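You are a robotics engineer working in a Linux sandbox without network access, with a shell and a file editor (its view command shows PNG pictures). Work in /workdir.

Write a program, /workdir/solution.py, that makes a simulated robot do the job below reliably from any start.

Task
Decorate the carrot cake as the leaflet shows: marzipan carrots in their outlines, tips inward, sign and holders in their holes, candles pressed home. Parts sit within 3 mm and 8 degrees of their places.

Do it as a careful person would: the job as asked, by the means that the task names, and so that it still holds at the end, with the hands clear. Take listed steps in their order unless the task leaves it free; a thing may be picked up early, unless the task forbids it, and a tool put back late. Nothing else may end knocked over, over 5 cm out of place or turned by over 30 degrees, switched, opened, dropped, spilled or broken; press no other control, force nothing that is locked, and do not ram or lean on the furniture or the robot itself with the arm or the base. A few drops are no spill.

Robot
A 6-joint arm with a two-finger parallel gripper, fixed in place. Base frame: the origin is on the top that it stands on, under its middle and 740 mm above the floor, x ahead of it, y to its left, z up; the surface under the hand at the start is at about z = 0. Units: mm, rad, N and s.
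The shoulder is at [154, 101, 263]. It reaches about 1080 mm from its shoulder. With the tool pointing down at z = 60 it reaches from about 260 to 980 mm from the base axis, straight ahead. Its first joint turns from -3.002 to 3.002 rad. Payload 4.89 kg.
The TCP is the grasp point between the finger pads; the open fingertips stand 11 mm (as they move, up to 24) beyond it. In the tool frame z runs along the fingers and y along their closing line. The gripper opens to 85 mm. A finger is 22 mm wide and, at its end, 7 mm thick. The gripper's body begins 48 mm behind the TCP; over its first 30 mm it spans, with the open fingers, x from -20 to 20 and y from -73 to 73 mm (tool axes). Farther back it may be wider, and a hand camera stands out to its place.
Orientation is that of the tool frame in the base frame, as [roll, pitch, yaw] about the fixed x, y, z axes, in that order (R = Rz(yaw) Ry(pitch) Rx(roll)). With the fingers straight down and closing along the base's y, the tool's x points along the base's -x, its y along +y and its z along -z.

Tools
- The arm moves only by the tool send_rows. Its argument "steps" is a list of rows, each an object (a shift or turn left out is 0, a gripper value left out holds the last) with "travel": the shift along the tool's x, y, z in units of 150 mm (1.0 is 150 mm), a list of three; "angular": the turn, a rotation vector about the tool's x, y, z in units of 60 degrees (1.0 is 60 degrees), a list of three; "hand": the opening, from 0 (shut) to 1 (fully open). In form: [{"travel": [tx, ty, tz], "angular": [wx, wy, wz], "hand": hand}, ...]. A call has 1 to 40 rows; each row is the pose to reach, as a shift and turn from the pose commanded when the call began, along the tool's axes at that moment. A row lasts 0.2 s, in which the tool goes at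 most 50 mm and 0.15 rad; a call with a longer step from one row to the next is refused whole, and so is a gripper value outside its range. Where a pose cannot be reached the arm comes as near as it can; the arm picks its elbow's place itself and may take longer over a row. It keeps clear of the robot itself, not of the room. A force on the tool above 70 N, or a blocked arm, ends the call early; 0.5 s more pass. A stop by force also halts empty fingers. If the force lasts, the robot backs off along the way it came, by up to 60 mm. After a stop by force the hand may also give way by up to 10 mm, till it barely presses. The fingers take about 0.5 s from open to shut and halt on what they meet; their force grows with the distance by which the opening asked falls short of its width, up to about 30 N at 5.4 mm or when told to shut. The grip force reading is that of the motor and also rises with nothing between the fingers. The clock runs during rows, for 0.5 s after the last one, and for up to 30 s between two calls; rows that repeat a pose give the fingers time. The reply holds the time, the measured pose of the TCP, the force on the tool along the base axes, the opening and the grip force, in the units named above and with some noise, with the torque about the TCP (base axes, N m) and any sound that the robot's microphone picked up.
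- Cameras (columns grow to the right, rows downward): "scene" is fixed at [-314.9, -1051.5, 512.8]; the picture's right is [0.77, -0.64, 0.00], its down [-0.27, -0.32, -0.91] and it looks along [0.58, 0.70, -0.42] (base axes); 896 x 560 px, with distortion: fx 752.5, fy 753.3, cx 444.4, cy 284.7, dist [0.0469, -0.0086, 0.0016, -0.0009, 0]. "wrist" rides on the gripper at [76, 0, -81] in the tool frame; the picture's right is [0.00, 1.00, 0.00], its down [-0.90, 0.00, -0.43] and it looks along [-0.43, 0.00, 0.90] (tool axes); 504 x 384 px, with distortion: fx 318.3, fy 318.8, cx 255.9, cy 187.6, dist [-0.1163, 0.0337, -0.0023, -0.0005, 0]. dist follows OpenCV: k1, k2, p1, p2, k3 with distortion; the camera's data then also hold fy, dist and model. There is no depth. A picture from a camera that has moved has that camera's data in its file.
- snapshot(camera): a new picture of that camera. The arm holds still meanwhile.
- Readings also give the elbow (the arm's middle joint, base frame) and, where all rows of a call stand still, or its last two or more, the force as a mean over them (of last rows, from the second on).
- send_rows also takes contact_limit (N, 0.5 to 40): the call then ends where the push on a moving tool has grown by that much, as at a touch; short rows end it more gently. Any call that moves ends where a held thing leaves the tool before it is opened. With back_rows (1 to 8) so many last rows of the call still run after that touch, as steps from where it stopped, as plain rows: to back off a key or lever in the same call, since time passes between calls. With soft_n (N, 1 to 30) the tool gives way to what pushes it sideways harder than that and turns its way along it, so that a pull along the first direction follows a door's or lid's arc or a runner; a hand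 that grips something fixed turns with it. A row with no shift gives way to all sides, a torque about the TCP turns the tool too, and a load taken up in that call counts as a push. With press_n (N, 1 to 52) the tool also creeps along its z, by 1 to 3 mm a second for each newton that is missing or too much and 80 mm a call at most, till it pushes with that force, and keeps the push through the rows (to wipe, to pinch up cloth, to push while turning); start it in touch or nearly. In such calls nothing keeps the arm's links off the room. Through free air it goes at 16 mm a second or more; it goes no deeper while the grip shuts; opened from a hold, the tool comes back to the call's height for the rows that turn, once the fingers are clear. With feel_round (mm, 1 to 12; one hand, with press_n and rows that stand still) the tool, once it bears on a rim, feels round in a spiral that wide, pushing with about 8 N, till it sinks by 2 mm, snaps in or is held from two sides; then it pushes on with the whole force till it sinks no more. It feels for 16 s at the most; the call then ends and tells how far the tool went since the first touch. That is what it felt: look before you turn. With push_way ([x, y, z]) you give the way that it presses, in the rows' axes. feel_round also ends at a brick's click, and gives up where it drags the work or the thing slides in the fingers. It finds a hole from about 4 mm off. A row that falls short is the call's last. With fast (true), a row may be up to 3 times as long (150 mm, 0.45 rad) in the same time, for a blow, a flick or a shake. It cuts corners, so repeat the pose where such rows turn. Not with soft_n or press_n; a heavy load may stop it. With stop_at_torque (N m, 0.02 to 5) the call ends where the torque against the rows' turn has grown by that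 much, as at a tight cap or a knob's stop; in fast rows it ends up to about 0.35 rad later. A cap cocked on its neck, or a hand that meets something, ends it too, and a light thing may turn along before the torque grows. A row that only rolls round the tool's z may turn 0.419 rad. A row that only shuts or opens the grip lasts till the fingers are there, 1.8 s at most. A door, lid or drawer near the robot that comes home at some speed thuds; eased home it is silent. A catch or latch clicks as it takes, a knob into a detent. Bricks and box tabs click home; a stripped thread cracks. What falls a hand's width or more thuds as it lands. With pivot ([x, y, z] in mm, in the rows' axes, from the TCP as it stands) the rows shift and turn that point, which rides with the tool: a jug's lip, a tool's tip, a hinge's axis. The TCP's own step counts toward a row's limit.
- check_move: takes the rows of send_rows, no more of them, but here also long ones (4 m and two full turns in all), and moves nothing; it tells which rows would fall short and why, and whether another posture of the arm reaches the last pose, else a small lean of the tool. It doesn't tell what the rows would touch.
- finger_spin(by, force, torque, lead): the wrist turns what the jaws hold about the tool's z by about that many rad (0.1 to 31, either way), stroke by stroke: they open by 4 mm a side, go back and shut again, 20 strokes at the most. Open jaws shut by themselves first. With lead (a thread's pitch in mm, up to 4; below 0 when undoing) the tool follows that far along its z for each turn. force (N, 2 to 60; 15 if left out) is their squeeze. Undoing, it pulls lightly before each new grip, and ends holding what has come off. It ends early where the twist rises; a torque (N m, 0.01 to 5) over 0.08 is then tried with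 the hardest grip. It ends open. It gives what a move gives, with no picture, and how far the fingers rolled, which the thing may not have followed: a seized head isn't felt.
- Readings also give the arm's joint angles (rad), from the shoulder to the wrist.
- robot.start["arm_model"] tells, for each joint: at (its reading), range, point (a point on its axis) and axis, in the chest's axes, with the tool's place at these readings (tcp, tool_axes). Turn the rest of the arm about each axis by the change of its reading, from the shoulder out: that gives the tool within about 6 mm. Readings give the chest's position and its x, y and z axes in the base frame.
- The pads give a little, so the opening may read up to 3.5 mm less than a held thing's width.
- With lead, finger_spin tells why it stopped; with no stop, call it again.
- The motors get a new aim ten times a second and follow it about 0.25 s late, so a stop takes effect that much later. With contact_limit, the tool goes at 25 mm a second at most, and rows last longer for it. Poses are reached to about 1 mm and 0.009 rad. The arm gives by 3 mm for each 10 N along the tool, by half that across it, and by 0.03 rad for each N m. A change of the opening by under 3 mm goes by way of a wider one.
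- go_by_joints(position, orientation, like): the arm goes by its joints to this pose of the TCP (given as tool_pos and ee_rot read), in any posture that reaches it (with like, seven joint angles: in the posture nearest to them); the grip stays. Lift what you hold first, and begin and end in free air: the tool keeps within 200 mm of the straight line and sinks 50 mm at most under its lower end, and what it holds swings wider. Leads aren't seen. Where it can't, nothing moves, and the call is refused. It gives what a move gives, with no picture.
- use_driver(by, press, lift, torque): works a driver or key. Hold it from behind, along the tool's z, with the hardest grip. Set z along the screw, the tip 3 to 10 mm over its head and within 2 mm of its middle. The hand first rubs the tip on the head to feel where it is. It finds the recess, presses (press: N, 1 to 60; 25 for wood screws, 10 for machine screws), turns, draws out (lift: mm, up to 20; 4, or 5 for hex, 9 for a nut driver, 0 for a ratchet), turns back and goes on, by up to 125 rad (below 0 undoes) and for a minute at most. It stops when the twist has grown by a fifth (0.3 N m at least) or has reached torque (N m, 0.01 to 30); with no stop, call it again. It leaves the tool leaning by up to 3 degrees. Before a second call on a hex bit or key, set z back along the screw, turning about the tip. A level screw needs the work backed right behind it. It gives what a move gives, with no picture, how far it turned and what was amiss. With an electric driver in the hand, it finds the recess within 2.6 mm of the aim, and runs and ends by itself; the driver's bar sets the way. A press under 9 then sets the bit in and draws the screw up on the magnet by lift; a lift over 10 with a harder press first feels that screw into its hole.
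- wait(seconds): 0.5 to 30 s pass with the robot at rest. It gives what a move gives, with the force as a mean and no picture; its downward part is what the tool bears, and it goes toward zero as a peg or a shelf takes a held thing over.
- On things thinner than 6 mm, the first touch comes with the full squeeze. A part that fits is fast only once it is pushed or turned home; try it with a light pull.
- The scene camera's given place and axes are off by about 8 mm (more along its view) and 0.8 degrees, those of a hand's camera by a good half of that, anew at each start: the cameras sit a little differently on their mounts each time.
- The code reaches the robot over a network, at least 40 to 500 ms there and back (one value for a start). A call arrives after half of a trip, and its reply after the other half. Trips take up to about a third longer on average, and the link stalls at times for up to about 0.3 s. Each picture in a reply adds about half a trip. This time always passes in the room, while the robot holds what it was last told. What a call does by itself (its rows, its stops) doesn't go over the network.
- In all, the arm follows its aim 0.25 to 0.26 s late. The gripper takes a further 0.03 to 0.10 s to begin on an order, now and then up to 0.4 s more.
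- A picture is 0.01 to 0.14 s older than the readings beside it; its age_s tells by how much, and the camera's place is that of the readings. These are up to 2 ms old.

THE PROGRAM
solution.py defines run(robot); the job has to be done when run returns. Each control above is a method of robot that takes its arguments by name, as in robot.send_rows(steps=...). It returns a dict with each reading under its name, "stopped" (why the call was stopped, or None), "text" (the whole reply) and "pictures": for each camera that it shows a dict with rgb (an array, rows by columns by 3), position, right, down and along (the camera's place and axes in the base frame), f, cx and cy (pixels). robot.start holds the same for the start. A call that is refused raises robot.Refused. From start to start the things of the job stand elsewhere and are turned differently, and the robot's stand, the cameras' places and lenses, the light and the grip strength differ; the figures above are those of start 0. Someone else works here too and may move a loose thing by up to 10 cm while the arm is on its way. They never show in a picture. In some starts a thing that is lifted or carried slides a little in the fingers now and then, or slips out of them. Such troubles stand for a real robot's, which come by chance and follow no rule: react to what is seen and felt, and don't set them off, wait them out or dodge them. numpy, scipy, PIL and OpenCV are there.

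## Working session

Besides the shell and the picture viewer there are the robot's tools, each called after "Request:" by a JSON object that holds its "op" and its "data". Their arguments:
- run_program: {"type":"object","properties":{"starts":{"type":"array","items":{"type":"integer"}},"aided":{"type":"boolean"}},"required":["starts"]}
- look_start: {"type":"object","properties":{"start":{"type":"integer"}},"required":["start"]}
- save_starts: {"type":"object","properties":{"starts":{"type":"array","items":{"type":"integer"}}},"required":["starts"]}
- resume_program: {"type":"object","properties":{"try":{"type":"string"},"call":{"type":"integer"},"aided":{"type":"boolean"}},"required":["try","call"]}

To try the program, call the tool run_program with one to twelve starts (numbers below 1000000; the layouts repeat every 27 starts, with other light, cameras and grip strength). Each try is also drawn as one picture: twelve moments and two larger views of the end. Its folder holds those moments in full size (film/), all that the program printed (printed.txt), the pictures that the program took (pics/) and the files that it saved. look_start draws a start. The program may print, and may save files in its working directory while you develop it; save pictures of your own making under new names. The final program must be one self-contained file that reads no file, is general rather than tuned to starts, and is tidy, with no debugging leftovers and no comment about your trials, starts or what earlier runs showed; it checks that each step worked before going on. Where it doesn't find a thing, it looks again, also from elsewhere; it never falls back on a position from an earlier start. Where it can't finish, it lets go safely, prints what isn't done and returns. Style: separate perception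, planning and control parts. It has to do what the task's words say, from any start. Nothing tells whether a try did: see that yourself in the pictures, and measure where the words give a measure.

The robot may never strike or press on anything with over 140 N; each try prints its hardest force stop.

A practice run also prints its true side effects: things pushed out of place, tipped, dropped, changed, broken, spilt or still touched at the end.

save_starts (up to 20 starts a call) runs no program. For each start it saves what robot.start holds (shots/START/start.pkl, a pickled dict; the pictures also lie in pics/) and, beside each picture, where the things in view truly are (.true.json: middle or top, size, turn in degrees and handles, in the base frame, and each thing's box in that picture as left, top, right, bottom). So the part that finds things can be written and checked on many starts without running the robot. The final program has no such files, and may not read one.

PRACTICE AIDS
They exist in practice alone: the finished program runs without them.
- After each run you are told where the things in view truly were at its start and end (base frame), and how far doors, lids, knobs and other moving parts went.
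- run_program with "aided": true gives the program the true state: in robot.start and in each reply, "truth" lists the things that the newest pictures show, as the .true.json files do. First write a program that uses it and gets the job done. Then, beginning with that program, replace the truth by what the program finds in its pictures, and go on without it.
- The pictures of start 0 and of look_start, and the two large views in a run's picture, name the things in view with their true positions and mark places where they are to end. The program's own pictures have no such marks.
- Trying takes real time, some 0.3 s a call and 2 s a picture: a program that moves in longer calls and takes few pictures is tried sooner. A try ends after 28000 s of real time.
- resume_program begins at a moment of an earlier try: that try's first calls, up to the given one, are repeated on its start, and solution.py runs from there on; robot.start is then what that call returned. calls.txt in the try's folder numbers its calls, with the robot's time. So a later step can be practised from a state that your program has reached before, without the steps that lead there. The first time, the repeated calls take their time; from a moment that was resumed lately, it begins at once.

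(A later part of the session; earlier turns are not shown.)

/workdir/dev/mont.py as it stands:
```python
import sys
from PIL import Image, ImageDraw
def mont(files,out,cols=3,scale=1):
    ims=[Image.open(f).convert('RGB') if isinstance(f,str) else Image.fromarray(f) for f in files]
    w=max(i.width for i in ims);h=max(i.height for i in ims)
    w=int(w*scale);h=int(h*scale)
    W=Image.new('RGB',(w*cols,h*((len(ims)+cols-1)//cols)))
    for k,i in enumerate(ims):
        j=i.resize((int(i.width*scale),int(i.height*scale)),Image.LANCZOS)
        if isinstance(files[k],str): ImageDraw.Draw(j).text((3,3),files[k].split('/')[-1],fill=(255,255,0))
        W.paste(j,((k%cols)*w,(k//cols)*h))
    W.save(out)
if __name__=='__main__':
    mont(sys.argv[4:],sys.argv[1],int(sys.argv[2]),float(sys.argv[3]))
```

```bash
cd /workdir && cat src/24_parts.py src/30_plan_arm.py src/32_plan_path.py src/40_arm.py
```

```text
def silhouette(view, kind, pose, spacing=2.5):
    """Points round a thing's outline in a view, with their outward normals and their pieces' numbers."""
    hulls, found = [], []
    for _, points in kind.pieces:
        pixels = view.project(carry(pose, points))
        ring = cv2.convexHull(pixels.astype(np.float32), returnPoints=False)[:, 0]
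        ring = np.r_[ring, ring[0]]
        edges = np.diff(pixels[ring], axis=0)
        run = np.r_[0, np.cumsum(np.linalg.norm(edges, axis=1))]
        count = int(np.clip(run[-1] / spacing, 6, 90))
        stops = (np.arange(count) + 0.5) * run[-1] / count
        edge = np.clip(np.searchsorted(run, stops) - 1, 0, len(edges) - 1)
        share = ((stops - run[edge]) / np.maximum(np.diff(run)[edge], 1e-9))[:, None]
        outward = unit(edges)[:, ::-1] * [1, -1]
        hulls.append((outward, dot(outward, pixels[ring[:-1]])))
        found.append(((1 - share) * points[ring[edge]] + share * points[ring[edge + 1]], outward[edge]))
    points, normals = map(np.concatenate, zip(*found))
    piece = np.repeat(np.arange(len(found)), [len(some) for some, _ in found])
    beyond, outer = view.project(carry(pose, points)) + normals, np.ones(len(points), bool)
    for number, (outward, offsets) in enumerate(hulls):
        outer &= (piece == number) | ((beyond @ outward.T - offsets).max(axis=1) > 0.5)
    return points[outer], normals[outer], piece[outer]


def edge_marks(view, kind, pose, reach, world=None):
    """Where a thing's outline shows, up to `reach` px from where it should, and how well each point fits."""
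    points, normals, piece = silhouette(view, kind, pose)
    placed = carry(pose, points)
    pixels = view.project(placed)
    seen = view.read(view.clear, pixels) > 0.9
    if world is not None:
        seen &= world.in_sight(view.eye, placed + 0.7 * Z)
    points, normals, piece, pixels = points[seen], normals[seen], piece[seen], pixels[seen]
    if not len(points):
        return Marks(view, points, pixels, normals), np.zeros(0)
    steps = np.arange(-reach - 3, reach + 3.1, 0.5)
    lines = pixels[:, None] + normals[:, None] * steps[:, None]
    rgb, own = view.read(view.rgb, lines), np.zeros(lines.shape[:2])
    colours = np.array([colour for colour, _ in kind.pieces])[piece]
    for colour in set(colours):
        own[colours == colour] = view.read(view.colour(colour), lines[colours == colour])
    own = ndimage.uniform_filter1d(own, 5, axis=1)
    drop = np.clip(own[:, 2:-10] - own[:, 10:-2], 0, 1)
    change = np.linalg.norm(rgb[:, 8:-4] - rgb[:, 4:-8], axis=-1) / (rgb[:, 6:-6].mean(axis=-1) + 30)
    strength, offsets = np.sqrt(change) * (drop + 0.15), steps[6:-6]
    best = (strength * np.exp(-0.5 * (offsets / (1.5 * reach)) ** 2)).argmax(axis=1)
    near = np.abs(np.arange(len(offsets)) - best[:, None]) <= 3
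    peak = np.maximum(change - 0.6 * (change * near).max(axis=1, keepdims=True), 0) * near
    offset = peak @ offsets / np.maximum(peak.sum(axis=1), 1e-9)
    rows = np.arange(len(best))
    certainty = ramp(change[rows, best], 0.02, 0.1) * (0.25 + 0.75 * ramp(drop[rows, best], 0.05, 0.45))
    marks = Marks(view, points, pixels + normals * offset[:, None], normals, certainty)
    return marks, certainty * np.exp(-0.5 * (offset / 0.8) ** 2)


def fit_part(views, kind, belief, world=None, reaches=(4, 3, 2, 1.5, 1)):
    """The pose near a believed one at which a thing's outline fits the views, and its score from 0 to 1."""
    pose = belief.pose
    for reach in reaches:
        found = [edge_marks(view, kind, pose, max(reach * view.scale(pose[:3, 3]), 1.5), world)[0] for view in views]
        pose = adjust(pose, [marks for marks in found if len(marks.points)], belief, 0.4 * reach)
    fits = np.concatenate([edge_marks(view, kind, pose, 2, world)[1] for view in views])
    return pose, fits.sum() / max(len(fits), 25)


def peaks(view, kind, world):
    """Rays through the middles of patches that have a kind's colour and lie in the work area."""
    scale = view.focal[0] / max(view.eye[2] - 20, 100)
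    patch = cv2.GaussianBlur(view.colour(kind.colour) * view.clear, (0, 0), 3.5 * scale)
    size = 2 * int(7 * scale) + 1
    rows, columns = np.nonzero((patch == cv2.dilate(patch, np.ones((size, size), np.uint8))) & (patch > 0.22))
    if not len(rows):
        return np.zeros((0, 3))
    pixels = np.c_[columns, rows][np.argsort(-patch[rows, columns])]
    return view.rays(pixels)[within(carry(inverse(world.board), view.on_level(pixels, 10))[:, :2], *WORK_AREA)]


def guesses(views, kind, world, eye, ray):
    """For each way of lying, the pose on a ray that covers most of the kind's colours."""
    line = eye + ray * ((np.arange(min(eye[2] - 40, 130), 0, -1.5) - eye[2]) / min(ray[2], -0.2))[:, None]
    above = line[:, 2] - world.ground(line)
    cores = [(colour, 0.5 * (points + points.mean(axis=0))[::3]) for colour, points in kind.pieces]
    spins = turn(Z, np.arange(24) * 15 * DEG)
    for rest in kind.rests + kind.leans:
        reached = np.flatnonzero(above < kind.height(rest))
        if not len(reached) or above[reached[0]] < kind.height(rest) - 12:
            continue
        poses = (shift(line[reached[0]]) @ spins @ rest)[:, None] @ shift(kind.middles)
        poses = poses.reshape(-1, 4, 4)
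        cover = np.mean([view.read(view.colour(colour), view.project(carry(poses, core))).mean(axis=1)
                         for view in views for colour, core in cores], axis=0)
        if cover.max() > 0.3:
            yield poses[cover.argmax()]


def settled(views, kind, pose, score, world):
    """The fit with the thing at rest on the ground, if that suits the views about as well."""
    for rest in kind.rests:
        up = pose[:3, :3] @ rest[2, :3]
        level = np.cross(Z, pose[:3, 2])
        if kind.round and abs(rest[2, 2]) < 0.5:
            up = unit(np.cross(pose[:3, 2], level))
        if angle_between(up, Z) < (14 if kind.round else 25) * DEG:
            flat = pose_of(turn(unit(np.cross(up, Z)), angle_between(up, Z))[:3, :3] @ pose[:3, :3], pose[:3, 3])
            flat[2, 3] = world.ground(pose[:3, 3]) + kind.height(rest)
            sunk = distance_to(world.fixtures(), carry(flat, kind.points), 1).min() < -1.5
            if abs(flat[2, 3] - pose[2, 3]) < 3 and not sunk:
                fit = fit_part(views, kind, Belief(flat, [3, 3, 0.1, 0.003, 0.003, 0.2]), world, (1.5, 1))
                if fit[1] > score - 0.12:
                    return fit[0], max(fit[1], score) + 0.02
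    return pose, score


def spot_parts(views, kind, world, near=None, reach=np.inf):
    """Loose things of a kind that some views show, as poses and scores, best first."""
    found = []
    for view in views:
        for ray in peaks(view, kind, world):
            if near is not None and np.linalg.norm(np.cross(near - view.eye, ray)) > reach:
                continue
            line = view.eye + ray * np.arange(60, 600, 2.0)[:, None]
            if any(score > 0.55 and distance_to(kind.solids, carry(inverse(pose), line)).min() < 1
                   for pose, score in found):
                continue
            fits = []
            for guess in guesses(views, kind, world, view.eye, ray):
                belief = Belief(guess, [4, 4, 3, 0.25, 0.25, 0.25])
                pose, score = fit_part(views, kind, belief, None, (4, 2.5, 1.5))
                fits.append((pose, score))
            fits = [fit_part(views, kind, Belief(pose, [3, 3, 3, 0.2, 0.2, 0.2]), world, (1.5, 1))
                    for pose, score in sorted(fits, key=lambda fit: -fit[1])[:3] if score > 0.25]
            fits = [settled(views, kind, *fit, world) for fit in fits]
            fits = [fit for fit in fits if abs(distance_to(world.fixtures(), carry(fit[0], kind.points)).min()) < 4]
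            if fits:
                found.append(max(fits, key=lambda fit: fit[1]))
    distinct = []
    for pose, score in sorted(found, key=lambda fit: -fit[1]):
        if all(gap(pose[:3, 3], other[:3, 3]) > 11 for other, _ in distinct):
            distinct.append((pose, score))
    return distinct

# ======================================================================================
# Planning
# ======================================================================================


class Kinematics:
    """Closed-form kinematics of the arm in its elbow-up posture."""

    def __init__(self, start):
        model = start["arm_model"]
        joints = [0, 1, 3, 4, 5, 6]
        point, axis = np.array(model["point"])[joints], np.array(model["axis"])[joints]
        self.low, self.high = np.array(model["range"])[joints].T + [[0.06], [-0.06]]
        self.low[4], self.high[4] = 35 * DEG, 142 * DEG
        self.root = point[0] + start["chest position"]
        self.upper_side, self.fore_side, self.wrist_side = (point[[1, 2, 4]] - point[0]) @ axis[1]
        self.upper = np.linalg.norm(np.cross(point[2] - point[1], axis[1]))
        self.fore = gap(point[3], point[2])
        self.wrist = abs((point[5] - point[4]) @ axis[4])
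        self.tool = (np.array(model["tcp"]) - point[4]) @ axis[5]

    @staticmethod
    def _heading(angle):
        """The level unit vectors along and beside the arm's plane."""
        cos, sin, zero = np.cos(angle), np.sin(angle), np.zeros_like(angle)
        return np.stack([cos, sin, zero], axis=-1), np.stack([-sin, cos, zero], axis=-1)

    def joints(self, poses):
        """Joint angles for tool poses, and whether each is in reach."""
        x_axis, z_axis = poses[..., :3, 0], poses[..., :3, 2]
        wrist = poses[..., :3, 3] - self.tool * z_axis - self.root
        side = self.wrist_side / np.maximum(np.hypot(wrist[..., 0], wrist[..., 1]), 1e-6)
        q0 = np.arctan2(wrist[..., 1], wrist[..., 0]) - np.arcsin(np.minimum(side, 1))
        ahead, beside = self._heading(q0)
        q4 = angle_between(z_axis, beside)
        link = unit(np.cross(z_axis, beside))
        end = wrist - self.wrist * link
        out, up = dot(end, ahead), end[..., 2]
        bend = (out ** 2 + up ** 2 - self.upper ** 2 - self.fore ** 2) / (2 * self.upper * self.fore)
        q2 = np.arccos(np.clip(bend, -1, 1))
        q1 = np.arctan2(out, up) - np.arctan2(self.fore * np.sin(q2), self.upper + self.fore * np.cos(q2))
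        q3 = q1 + q2 - np.arctan2(-link[..., 2], dot(link, ahead))
        q5 = np.arctan2(dot(x_axis, np.cross(link, z_axis)), -dot(x_axis, link))
        q = np.stack([q0, q1, q2, q3, q4, q5], axis=-1)
        return q, (side < 0.9) & (bend < 0.97) & np.all((q > self.low) & (q < self.high), axis=-1)

    def _chain(self, q):
        ahead, beside = self._heading(q[..., 0])
        _, q1, q2, q3, q4, q5 = np.moveaxis(q[..., None], -2, 0)
        elbow = self.root + self.upper * (np.sin(q1) * ahead + np.cos(q1) * Z)
        end = elbow + self.fore * (np.sin(q1 + q2) * ahead + np.cos(q1 + q2) * Z)
        link = np.cos(q1 + q2 - q3) * ahead - np.sin(q1 + q2 - q3) * Z
        z_axis = np.sin(q4) * np.cross(beside, link) + np.cos(q4) * beside
        x_axis = np.sin(q5) * np.cross(link, z_axis) - np.cos(q5) * link
        return beside, elbow, end, link, x_axis, z_axis

    def poses(self, q):
        beside, _, end, link, x_axis, z_axis = self._chain(q)
        position = end + self.wrist_side * beside + self.wrist * link + self.tool * z_axis
        return pose_of(np.stack([x_axis, np.cross(z_axis, x_axis), z_axis], axis=-1), position)

    def spheres(self, q):
        """Centres and radii of spheres that cover the links from the upper arm to the wrist."""
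        beside, elbow, end, link, _, z_axis = self._chain(q)
        upper, fore, wrist = (side * beside for side in (self.upper_side, self.fore_side, self.wrist_side))
        centre = end + wrist + self.wrist * link
        limbs = [((self.root + elbow) / 2 + upper, elbow + upper, 58, 4),
                 (elbow + fore, end + fore, 42, 14),
                 (end + fore - 22 * beside, end + wrist, 44, 5),
                 (end + wrist - 22 * link, centre, 44, 4),
                 (centre - 22 * z_axis, centre + 50 * z_axis, 44, 3)]
        centres = np.concatenate([np.linspace(a, b, count, axis=-2) for a, b, _, count in limbs], axis=-2)
        return centres, np.concatenate([np.full(count, radius) for _, _, radius, count in limbs])



class Trouble(Exception):
    """A step did not go as planned."""


@dataclass
class Hand:
    """The hand's opening and, in the tool's frame, points on what it holds."""

    opening: float
    load: np.ndarray = field(default_factory=lambda: np.zeros((0, 3)))

    @property
    def points(self):
        return np.concatenate([finger_points(round(self.opening)), self.load])

    @property
    def spheres(self):
        return hand_spheres(round(self.opening))

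    def lowest(self, poses):
        spheres = carry(poses, self.spheres[:, :3])[..., 2] - self.spheres[:, 3]
        return np.minimum(carry(poses, self.points)[..., 2].min(axis=-1), spheres.min(axis=-1))


class Paths:
    """Plans motions of the arm that keep clear of everything in the world."""

    ROW_SHIFT, ROW_TURN = 42.0, 0.12
    TRAVEL_MARGIN = 14.0
    JOINT_EFFORT = np.array([1.5, 1.5, 1.5, 0.8, 0.8, 0.6])

    def __init__(self, kinematics, world):
        self.kinematics, self.world = kinematics, world
        self.random = np.random.default_rng(0)

    def slack(self, poses, hand, solids, most=20.0):
        """Free room round fingers, hand and arm beyond what each needs; -inf out of reach."""
        q, reached = self.kinematics.joints(poses)
        centres, radii = self.kinematics.spheres(q)
        bodies = [(carry(poses, hand.points), 0.0, 0.0, 4.0),
                  (carry(poses, hand.spheres[:, :3]), hand.spheres[:, 3], 3.0, 6.0),
                  (centres, radii, 8.0, 8.0)]
        room = np.where(reached, most, -np.inf)
        for points, radius, from_things, from_stand in bodies:
            for group, need in ((solids, from_things), (ROBOT_STAND, from_stand)):
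                distance = distance_to(group, points, most + need + np.max(radius))
                room = np.minimum(room, (distance - radius).min(axis=-1) - need)
        return room

    def effort(self, start, q):
        return np.linalg.norm((q - start) * self.JOINT_EFFORT, axis=-1)

    def _rows(self, waypoints, fineness=1):
        """Tool poses along straight lines in joint space."""
        rows = []
        for a, b in zip(waypoints, waypoints[1:]):
            poses = self.kinematics.poses(np.linspace(a, b, 9))
            steps = inverse(poses[:-1]) @ poses[1:]
            count = 8 * max(np.linalg.norm(steps[:, :3, 3], axis=1).max() / self.ROW_SHIFT,
                            np.linalg.norm(rotation_vector(steps), axis=1).max() / self.ROW_TURN)
            rows.append(np.linspace(a, b, fineness * int(np.ceil(count)) + 1)[1:])
        return self.kinematics.poses(np.concatenate(rows))

    def _raised(self, pose, hand, solids, height):
        """Joint angles as far above a pose as is free, up to where the hand clears `height`."""
        rise = np.linspace(0, max(height - hand.lowest(pose), 0), 9)
        poses = shift(rise[:, None] * Z) @ pose
        room = self.slack(poses, hand, solids)
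        q = self.kinematics.joints(poses)[0]
        free = (room > min(room[0], self.TRAVEL_MARGIN) - 0.5) & (np.abs(q[:, 5] - q[0, 5]) < 1)
        return q[max(np.cumprod(free).sum() - 1, 0)]

    def route(self, start, goal, hand, without=None):
        """Rows from one tool pose to another, over the loose things unless the way is short."""
        solids, ends = self.world.solids(without), np.stack([start, goal])
        first, last = self.kinematics.joints(ends)[0]
        end_room = np.maximum(self.slack(ends, hand, solids), -20)
        low = min(hand.lowest(ends).min(), CLUTTER_HEIGHT) - 12
        near = gap(start[:3, 3], goal[:3, 3]) < 160
        heights = [0] * near + [CLUTTER_HEIGHT + 15, 180, 250]
        raised = [[self._raised(end, hand, solids, height) for end in ends] for height in heights]
        for attempt in range(160):
            a, b = raised[attempt % len(raised)]
            spread = 0.6 * np.sqrt(attempt // len(raised) / 40)
            via = (a + b) / 2 + spread * self.random.normal(size=6) * [0.8, 0.5, 0.5, 1, 1, 0.5]
            waypoints = [first, a, via, b, last] if spread else [first, a, b, last]
            poses = self._rows(waypoints, fineness=2)
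            from_ends = np.linalg.norm(poses[:, None, :3, 3] - ends[:, :3, 3], axis=-1)
            need = np.minimum((end_room + 0.1 * from_ends).min(axis=1), self.TRAVEL_MARGIN) - 1
            if np.all(hand.lowest(poses) > low) and np.all(self.slack(poses, hand, solids) > need):
                return self._rows(waypoints)
        raise Trouble("no free way for the arm")

    def viewpoints(self, start, target, distance, hand, mount, earlier=(), lean=15 * DEG, height=45.0):
        """Tool poses from which the hand's camera sees a point, best first.

        They look from about `lean` off the vertical, from another side than the earlier eyes did,
        and keep the hand above `height`.
        """
        tilts = [np.eye(4)] + [turn(axis, angle * DEG) for axis in (X, Y) for angle in (-40, -20, 20, 40)]
        spins = turn(Z, np.arange(18) * 20 * DEG)
        tools = (spins[:, None] @ TOOL_DOWN @ np.array(tilts)).reshape(-1, 4, 4)
        aims = unit([[0, -0.1, 1], [-0.28, -0.15, 1], [0.28, -0.15, 1], [0, -0.28, 1]])
        cameras = np.repeat(tools @ mount, len(aims), axis=0)
        rays = (cameras[:, :3, :3] @ np.tile(aims, (len(tools), 1))[..., None])[..., 0]
        cameras[:, :3, 3] = target - distance * rays
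        poses = cameras @ inverse(mount)
        q, reached = self.kinematics.joints(poses)
        cost = self.effort(self.kinematics.joints(start)[0], q) + 3 * np.abs(angle_between(rays, -Z) - lean)
        cost += angle_between(poses[:, :3, 2], -Z) + 0.2 * (np.arange(len(poses)) % len(aims) > 0)
        for eye in earlier:
            cost += 14 * np.maximum(32 * DEG - angle_between(rays, target - eye), 0)
        usable = reached & (hand.lowest(poses) > height)
        usable[usable] = self.world.in_sight(cameras[usable, :3, 3], target + 8 * Z, skip=25, margin=6)
        order, solids = np.flatnonzero(usable)[np.argsort(cost[usable])], self.world.solids()
        for batch in np.array_split(order, len(order) // 40 + 1):
            if len(batch):
                yield from poses[batch][self.slack(poses[batch], hand, solids) > self.TRAVEL_MARGIN]


# ======================================================================================
# Control
# ======================================================================================


class Arm:
    """Moves the tool along poses given in the base frame, and reads the robot's senses."""

    def __init__(self, robot):
        self.robot, self.reading = robot, robot.start
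        self.order = FULL_OPENING

    @property
    def pose(self):
        return pose_of(Rotation.from_euler("xyz", self.reading["ee_rot"]).as_matrix(), self.reading["tool_pos"])

    @property
    def opening(self):
        return float(self.reading["opening"])

    def _steps(self, poses):
        """Rows for poses; their rotation vectors run on past half a turn without a jump."""
        moves = inverse(self.pose) @ poses
        steps, last = [], np.zeros(3)
        for move, vector in zip(moves, rotation_vector(moves)):
            last = min(vector, vector - 2 * np.pi * unit(vector), key=lambda option: gap(option, last))
            steps.append({"travel": (move[:3, 3] / 150).tolist(), "angular": (last / (60 * DEG)).tolist(),
                          "hand": self.order / FULL_OPENING})
        return steps

    def _send(self, steps, **options):
        try:
            self.reading = self.robot.send_rows(steps=steps, **options)
        except self.robot.Refused as refusal:
            raise Trouble(f"a move was refused: {refusal}") from refusal

    def allows(self, poses):
        """Whether the robot itself finds all these poses in reach, one after the other."""
        chosen = np.unique(np.linspace(0, len(poses) - 1, 40).round().astype(int))
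        try:
            return "fall short" not in self.robot.check_move(steps=self._steps(poses[chosen]))["text"]
        except self.robot.Refused:
            return False

    def follow(self, poses):
        """Goes through poses in free air."""
        while len(poses):
            turned = np.linalg.norm(rotation_vector(inverse(self.pose) @ poses[:39]), axis=1)
            count = max(int(np.cumprod(turned < 2.0).sum()), 1)
            steps, poses = self._steps(poses[:count]), poses[count:]
            self._send(steps if len(poses) else steps + steps[-1:])
            if self.reading["stopped"] or "out of reach" in self.reading["text"]:
                raise Trouble(f"a move ended early: {self.reading['stopped'] or 'out of reach'}")

    def snapshot(self, mount):
        picture = self.robot.snapshot(camera="wrist")["pictures"]["wrist"]
        return View(picture, self.pose, self.opening, mount)

    def overview(self):
        return View(self.robot.snapshot(camera="scene")["pictures"]["scene"])
```

```bash
cd /workdir && cat dev/lib.py dev/rec.py dev/survey.py dev/t_cal.py dev/t_det.py dev/t_shape.py dev/truth.py dev/build.py py; ls runs; ls shots/0 shots/0/pics; cat shots/0/pics/000_scene.true.json | head -c 3500
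```

```text
import glob,sys,os
os.environ.setdefault('OMP_NUM_THREADS','1'); os.environ.setdefault('OPENBLAS_NUM_THREADS','1')
sys.path.insert(0,'/workdir/dev')
for _f in sorted(glob.glob('/workdir/src/*.py')): exec(compile(open(_f).read(),_f,'exec'))
import truth as TR, pickle, time
from mont import mont
np.set_printoptions(suppress=True,linewidth=200,precision=2)
def tboard(s):
    b,a=TR.board(s); return shift([*b,0])@turn(Z,a)
def runs(pat='01[01]'):
    R={}
    for d in sorted(glob.glob(f'/workdir/runs/{pat}_start*')): R[int(d.split('start')[-1])]=d
    return dict(sorted(R.items()))
def tool_of(r): return pose_of(Rotation.from_euler('xyz',r['ee_rot']).as_matrix(),r['tool_pos'])
def load(d,mount=None):
    S=pickle.load(open(d+'/shots.pkl','rb'))
    for x in S:
        x['view']=View(x['picture'],tool_of(x['reading']),x['reading']['opening'],CAMERA_MOUNT if mount is None else mount) if x['camera']=='wrist' else View(x['picture'])
    return S
def alltruth(S):
    K={}
    for x in S:
        for t in x['truth'] or []: K[(t['name'],tuple(t['centre']))]=t
    return list(K.values())
import pickle,time,traceback
np.set_printoptions(suppress=True,linewidth=200,precision=2)
_f=open('log.txt','w')
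def log(*a): _f.write(' '.join(map(str,a))+'\n'); _f.flush()
class Rec:
    """records calls"""
    def __init__(s,r): s.r=r; s.start=r.start; s.Refused=r.Refused; s.last=r.start; s.shots=[]; s.tag=''; s.truth=r.start.get('truth'); s.n=0; s.t0=time.time()
    def _note(s,name,L,extra=''):
        s.last=L; s.n+=1
        more=[l for l in L['text'].split('\n') if l.split(':')[0] not in('clock','tool_pos','ee_rot','force','ft_torque','opening','grasp_force','joint angles','elbow','chest position','chest axes',"joints allow a turn about the tool's z of")]
        log(f"   #{s.n} t={L['clock']}",name,extra,L['tool_pos'],np.degrees(L['ee_rot']).round(),'F',L['force'],'o',L['opening'],L['grasp_force'],L['stopped'] or '',more or '')
        return L
    def send_rows(s,steps,**k): return s._note('rows',s.r.send_rows(steps=steps,**k),f'{len(steps)} {k or ""}')
    def wait(s,**k): return s._note('wait',s.r.wait(**k))
    def check_move(s,**k):
        r=s.r.check_move(**k); s.n+=1; log(f'   #{s.n} check',r['text'][:170]); return r
    def snapshot(s,camera):
        r=s.r.snapshot(camera=camera); s.truth=r.get('truth'); s.n+=1
        s.shots.append(dict(tag=s.tag,camera=camera,picture=r['pictures'][camera],truth=s.truth,reading={k:v for k,v in s.last.items() if k not in('pictures','truth')}))
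        log(f'   #{s.n} snap',len(s.shots)-1,camera,s.tag); return r
    def save(s): pickle.dump(s.shots,open('shots.pkl','wb')); log('real',round(time.time()-s.t0),'cpu',round(time.process_time()))
class _K: solids=[Solid.cylinder(np.eye(4),36,-40,45)]
def run(robot):
    R=Rec(robot)
    try: survey(R)
    except Exception: log(traceback.format_exc()); print('FAILED')
    R.save()
def survey(R):
    arm=Arm(R); board=find_board([View(R.start['pictures']['scene'])])
    world=World(board); P=Paths(Kinematics(R.start),world); hand=Hand(85); known={}
    def look(tag,target,dist,**k):
        R.tag=tag
        for pose in P.viewpoints(arm.pose,target,dist,hand,CAMERA_MOUNT,**k):
            try: rows=P.route(arm.pose,pose,hand)
            except Trouble as e: log('noroute'); continue
            if not arm.allows(rows): continue
            arm.follow(rows); v=arm.snapshot(CAMERA_MOUNT)
            for t in R.truth: known[(t['name'],tuple(t['centre']))]=t
            return v
        log('NO VIEW',tag,target)
    log('board',board[:2,3])
    for t in R.truth: known[(t['name'],tuple(t['centre']))]=t
    look('survey',carry(board,[-60,0,40]),350,height=200,lean=10*DEG)
    sg=[t for t in known.values() if t['name']=='birthday sign'][0]; ck=[t for t in known.values() if t['name']=='carrot cake'][0]
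    world.board=shift([*sg['centre'][:2],0])@turn(Z,(sg['yaw']+90)*DEG)@shift([-97,-180,0])
    world.cake=shift([*ck['centre'][:2],ck['centre'][2]+32])@turn(Z,(ck['yaw']+90)*DEG)
    for p in ([-170,190,0],[50,200,0],[60,-220,0],[-170,-230,0]): look('survey',carry(world.board,p),330,height=150,lean=8*DEG)
    eyes=[]
    for d,l in ((200,5),(170,30),(260,30),(170,30)):
        v=look('cake',world.cake[:3,3],d,earlier=eyes,lean=l*DEG,height=115); eyes.append(v.eye)
    world.parts=[Part(_K,shift(t['centre'])) for t in known.values() if t['name'] in('birthday sign','birthday candle')]
    todo=[t for t in known.values() if t['name'] in('candle holder','marzipan carrot','birthday sign')]+[t for t in known.values() if t['name']=='birthday candle'][:1]
    log('known',len(todo))
    while todo:
        t=min(todo,key=lambda t:gap(t['centre'],arm.pose[:3,3])); todo.remove(t); eyes=[]
        for k in range(2):
            v=look((t['name'],t['centre']),np.array(t['centre']),190,earlier=eyes,lean=(30 if 'birthday' in t['name'] else 18)*DEG,height=55)
            if v is not None: eyes.append(v.eye)
from lib import *
out={}
for s,d in runs().items():
    S=load(d); B=tboard(s); ck=[t for t in alltruth(S) if t['name']=='carrot cake'][0]
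    t=time.time(); c0,score=spot_cake(S[0]['view'],carry(B,[-70,0,0]),280)
    V=[x['view'] for x in S if x['tag']=='cake']
    F=[cake_alone(v,c0[:3,3]) for v in V]; marks=[m for f in F if f for m in f[1]]
    mount,cake=calibrate(V,marks,[f for f in F if f][0][0])
    E=inverse(CAMERA_MOUNT)@mount
    print(s,'sc %.2f'%score,[f and int(support(f[1],f[0])) for f in F],'| cake',cake[:2,3]-ck['centre'][:2],cake[2,3].round(2),np.degrees(rotation_vector(turn(Z,-(ck['yaw']+90)*DEG)@cake)),'mount',E[:3,3],np.degrees(rotation_vector(E)),
      'rms',np.array([np.sqrt(np.mean(np.concatenate([m.misfit(cake) for m in marks if m.weight==w])**2)) for w in (3,1)]),'%.1f'%(time.time()-t))
    out[s]=(mount,cake)
pickle.dump(out,open('/workdir/dev/cal.pkl','wb'))
from t_shape import *
name={'carrot':'marzipan carrot','holder':'candle holder'}[sys.argv[1]]; K={'carrot':CARROT,'holder':HOLDER}[sys.argv[1]]
mid=[-5,0,0] if K is CARROT else [0,0,-9.5]; ims=[]; SC=[]
for s,t,V,w in cases(name):
    t0=time.time(); F=spot_parts(V,K,w,np.array(t['centre']),45); dt=time.time()-t0
    if not F: print(s,t['centre'],'NONE'); ims+=[draw(v,K,shift(t['centre'])) for v in V]; continue
    i=int(np.argmin([gap(carry(p,mid),t['centre']) for p,_ in F])); p,sc=F[i]; e=carry(p,mid)-t['centre']; tilt=np.degrees(np.arccos(np.clip(p[2,2],-1,1)))
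    bad=np.abs(e).max()>1.3 or abs(tilt-t['tilt'])>5 or sc<0.6 or len(F)>1; SC.append(sc)
    if bad or t['tilt'] not in (0,90,92,180): print(s,t['centre'],round(sc,2),e,'tilt',t['tilt'],tilt.round(1),[round(float(f[1]),2) for f in F],'%.1fs'%dt,'BAD'*int(bad))
    if bad: ims+=[draw(v,K,p,size=70) for v in V]
print(np.percentile(SC,[0,10,50,100]))
if ims: mont(ims[:48],'pics/a.png',8,1)
import lib
from lib import *
from scipy.optimize import least_squares
C=pickle.load(open('dev/cal.pkl','rb'))
def cases(name):
    out=[]
    for s,d in runs().items():
        S=load(d,C[s][0]); w=World(tboard(s),C[s][1]); cast=colour_cast([x['view'] for x in S[:5]],w.board)
        for x in S: x['view'].cast=cast
        for t in alltruth(S):
            V=[x['view'] for x in S if x['tag']==(t['name'],t['centre'])]
            if t['name']==name and len(V)==2: out.append((s,t,V,w))
    return out
def draw(v,kind,pose,size=90,z=3,world=None):
    u=v.project(pose[:3,3]).round(); im=cv2.getRectSubPix(v.rgb,(size+1,size+1),tuple(map(float,u))).astype(np.uint8)
    im=cv2.resize(im,None,fx=z,fy=z,interpolation=cv2.INTER_CUBIC); f=lambda p:((p-u+size/2+.5)*z-.5).round().astype(int)
    for p in f(v.project(carry(pose,silhouette(v,kind,pose)[0]))): cv2.circle(im,tuple(map(int,p)),1,(0,0,255),-1)
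    return im
if __name__=='__main__':
    ims=[]
    for s,t,V,w in cases('marzipan carrot'):
        if t['tilt']>2: continue
        P=shift(t['centre'])@turn(Z,t['yaw']*DEG)@shift([5,0,0]); P[2,3]=t['foot_top_z'][0]+6.5
        p,sc=fit_part(V,CARROT,Belief(P,[5,5,5,.3,.3,.3]),w); E=inverse(P)@p
        print(s,round(sc,2),E[:3,3],np.degrees(rotation_vector(E)))
        if len(ims)<24: ims+=[draw(v,CARROT,p) for v in V]
    mont(ims,'pics/a.png',6,1)
import pickle,json,numpy as np,glob
np.set_printoptions(suppress=True,linewidth=200,precision=2)
def things(s):
    T=[]
    for f in sorted(glob.glob(f'/workdir/shots/{s}/pics/*.true.json')):
        for t in json.load(open(f))['things']:
            if not any(u['name']==t['name'] and u['centre']==t['centre'] for u in T): T.append(t)
    return T
def board(s):
    T=things(s); c=[t for t in T if t['name']=='birthday candle']; g=[t for t in T if t['name']=='birthday sign']
    a=np.radians(c[0]['yaw']-90) 
    if g: a=np.radians(g[0]['yaw']+90)
    R=np.array([[np.cos(a),-np.sin(a)],[np.sin(a),np.cos(a)]])
    if len(c)==4: b=np.mean([t['centre'][:2] for t in c],0)-R@[-22.5,-210]
    else: b=np.array(g[0]['centre'][:2])-R@[97,180]
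    return b,a
def start(s): return pickle.load(open(f'/workdir/shots/{s}/start.pkl','rb'))
if __name__=='__main__':
  for s in range(27):
    st=start(s); T=things(s); b,a=board(s); ck=[t for t in T if t['name']=='carrot cake'][0]
    R=np.array([[np.cos(a),-np.sin(a)],[np.sin(a),np.cos(a)]])
    print(s,len(T),'board',b.round(),round(np.degrees(a)),'cake',ck['centre'],((ck['centre'][:2]-b)@R).round(),ck['yaw'],'tool',st['tool_pos'],round(st['ee_rot'][2],2),'cam',st['pictures']['scene']['position'])
  print(st.keys(), st['pictures']['scene'].keys())
import glob,sys
src=''.join(open(f).read() for f in sorted(glob.glob('/workdir/src/*.py')))
for f in sys.argv[1:]: src+='\n\n'+open(f).read()
open('/workdir/solution.py','w').write(src)
compile(src,'solution.py','exec'); print(len(src.splitlines()),'lines')
#!/bin/bash
PYTHONPATH=$PYTHONPATH:/workdir/dev exec python3 "$@"
002_start1
004_start0
005_start0
006_start25
007_start20
007_start8
008_start8
009_start0
010_start0
010_start1
010_start19
010_start8
011_start10
011_start11
011_start12
011_start13
011_start14
011_start18
011_start2
011_start20
011_start3
011_start5
011_start6
011_start9
shots/0:
pics
start.pkl

shots/0/pics:
000_scene.json
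000_scene.png
000_scene.true.json
000_wrist.json
000_wrist.png
000_wrist.true.json
{"time_s": 0.0, "things": [{"name": "carrot cake", "centre": [212.0, -470.0, 46.0], "size": [209.0, 209.0, 72.0], "yaw": -90.0, "tilt": 0, "foot_top_z": [10.0, 82.0], "box": [386, 301, 562, 430]}, {"name": "candle holder", "centre": [-37.0, -366.0, 8.0], "size": [16.0, 16.0, 33.0], "yaw": 68.0, "tilt": 90, "foot_top_z": [-2.0, 18.0], "box": [228, 417, 260, 433]}, {"name": "candle holder", "centre": [-14.0, -423.0, 17.0], "size": [16.0, 16.0, 33.0], "yaw": 20.0, "tilt": 180, "foot_top_z": [0.0, 33.0], "box": [280, 422, 296, 453]}, {"name": "candle holder", "centre": [330.0, -646.0, 18.0], "size": [16.0, 16.0, 33.0], "yaw": 18.0, "tilt": 92, "foot_top_z": [10.0, 27.0], "box": [642, 401, 674, 418]}, {"name": "candle holder", "centre": [73.0, -492.0, 18.0], "size": [16.0, 16.0, 33.0], "yaw": 50.0, "tilt": 92, "foot_top_z": [10.0, 27.0], "box": [376, 424, 407, 440]}, {"name": "marzipan carrot", "centre": [73.0, -430.0, 17.0], "size": [44.0, 16.0, 13.0], "yaw": -79.0, "tilt": 0, "foot_top_z": [10.0, 23.0], "box": [345, 402, 375, 419]}, {"name": "marzipan carrot", "centre": [220.0, -300.0, 17.0], "size": [44.0, 16.0, 13.0], "yaw": -173.0, "tilt": 0, "foot_top_z": [10.0, 24.0], "box": [381, 322, 407, 335]}, {"name": "marzipan carrot", "centre": [357.0, -175.0, 7.0], "size": [44.0, 16.0, 13.0], "yaw": -18.0, "tilt": 0, "foot_top_z": [0.0, 13.0], "box": [404, 273, 427, 284]}, {"name": "birthday sign", "centre": [309.0, -290.0, 48.0], "size": [70.0, 4.0, 76.0], "yaw": -90.0, "tilt": 2, "foot_top_z": [10.0, 86.0], "box": [423, 254, 457, 303]}, {"name": "birthday candle", "centre": [107.0, -680.0, 41.0], "size": [8.0, 8.0, 62.0], "yaw": 90.0, "tilt": 0, "foot_top_z": [10.0, 72.0], "box": [537, 458, 548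, 510]}, {"name": "birthday candle", "centre": [162.0, -680.0, 41.0], "size": [8.0, 8.0, 62.0], "yaw": 90.0, "tilt": 0, "foot_top_z": [10.0, 72.0], "box": [577, 434, 589, 484]}, {"name": "birthday candle", "centre": [217.0, -680.0, 41.0], "size": [8.0, 8.0, 62.0], "yaw": 90.0, "tilt": 0, "foot_top_z": [10.0, 72.0], "box": [613, 412, 626, 461]}, {"name": "birthday candle", "centre": [272.0, -680.0, 41.0], "size": [8.0, 8.0, 62.0], "yaw": 90.0, "tilt": 0, "foot_top_z": [10.0, 72.0], "box": [647, 392, 660, 439]}, {"name": "leaflet", "centre": [472.0, -470.0, 133.0], "size": [420.0, 193.0, 265.0], "yaw": -90.0, "tilt": 0, "foot_top_z": [0.0, 265.0], "box": [461, 107, 817, 418]}]}
```

View /workdir/start0/pics/000_scene.png

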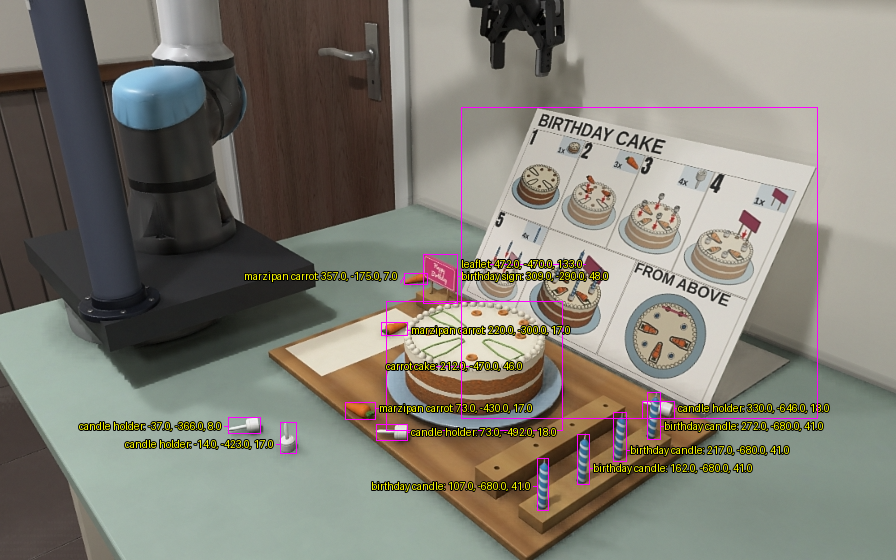

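```bash
cd /workdir && ls runs/006_start25/pics/*.png runs/008_start8/pics/*.png | tr '\n' ' '; ./py dev/mont.py pics/a.png 4 0.8 $(ls runs/006_start25/pics/*wrist.png | tail -8) $(ls runs/008_start8/pics/*wrist.png | tail -4)
```

```text
runs/006_start25/pics/000_scene.png runs/006_start25/pics/000_wrist.png runs/006_start25/pics/002_wrist.png runs/006_start25/pics/005_wrist.png runs/006_start25/pics/007_wrist.png runs/006_start25/pics/010_wrist.png runs/006_start25/pics/012_wrist.png runs/006_start25/pics/018_wrist.png runs/006_start25/pics/023_wrist.png runs/006_start25/pics/029_wrist.png runs/006_start25/pics/032_wrist.png runs/006_start25/pics/036_wrist.png runs/006_start25/pics/038_wrist.png runs/006_start25/pics/040_wrist.png runs/006_start25/pics/046_wrist.png runs/006_start25/pics/062_wrist.png runs/006_start25/pics/066_wrist.png runs/006_start25/pics/069_wrist.png runs/006_start25/pics/073_wrist.png runs/006_start25/pics/077_wrist.png runs/006_start25/pics/083_wrist.png runs/006_start25/pics/089_wrist.png runs/006_start25/pics/110_wrist.png runs/006_start25/pics/114_wrist.png runs/008_start8/pics/000_scene.png runs/008_start8/pics/000_wrist.png runs/008_start8/pics/005_wrist.png runs/008_start8/pics/007_wrist.png runs/008_start8/pics/011_wrist.png runs/008_start8/pics/013_wrist.png runs/008_start8/pics/016_wrist.png runs/008_start8/pics/020_scene.png runs/008_start8/pics/022_scene.png runs/008_start8/pics/024_scene.png runs/008_start8/pics/026_scene.png runs/008_start8/pics/028_wrist.png runs/008_start8/pics/031_wrist.png runs/008_start8/pics/035_wrist.png runs/008_start8/pics/040_wrist.png runs/008_start8/pics/041_scene.png runs/008_start8/pics/045_wrist.png runs/008_start8/pics/048_wrist.png runs/008_start8/pics/052_wrist.png runs/008_start8/pics/056_wrist.png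 
```

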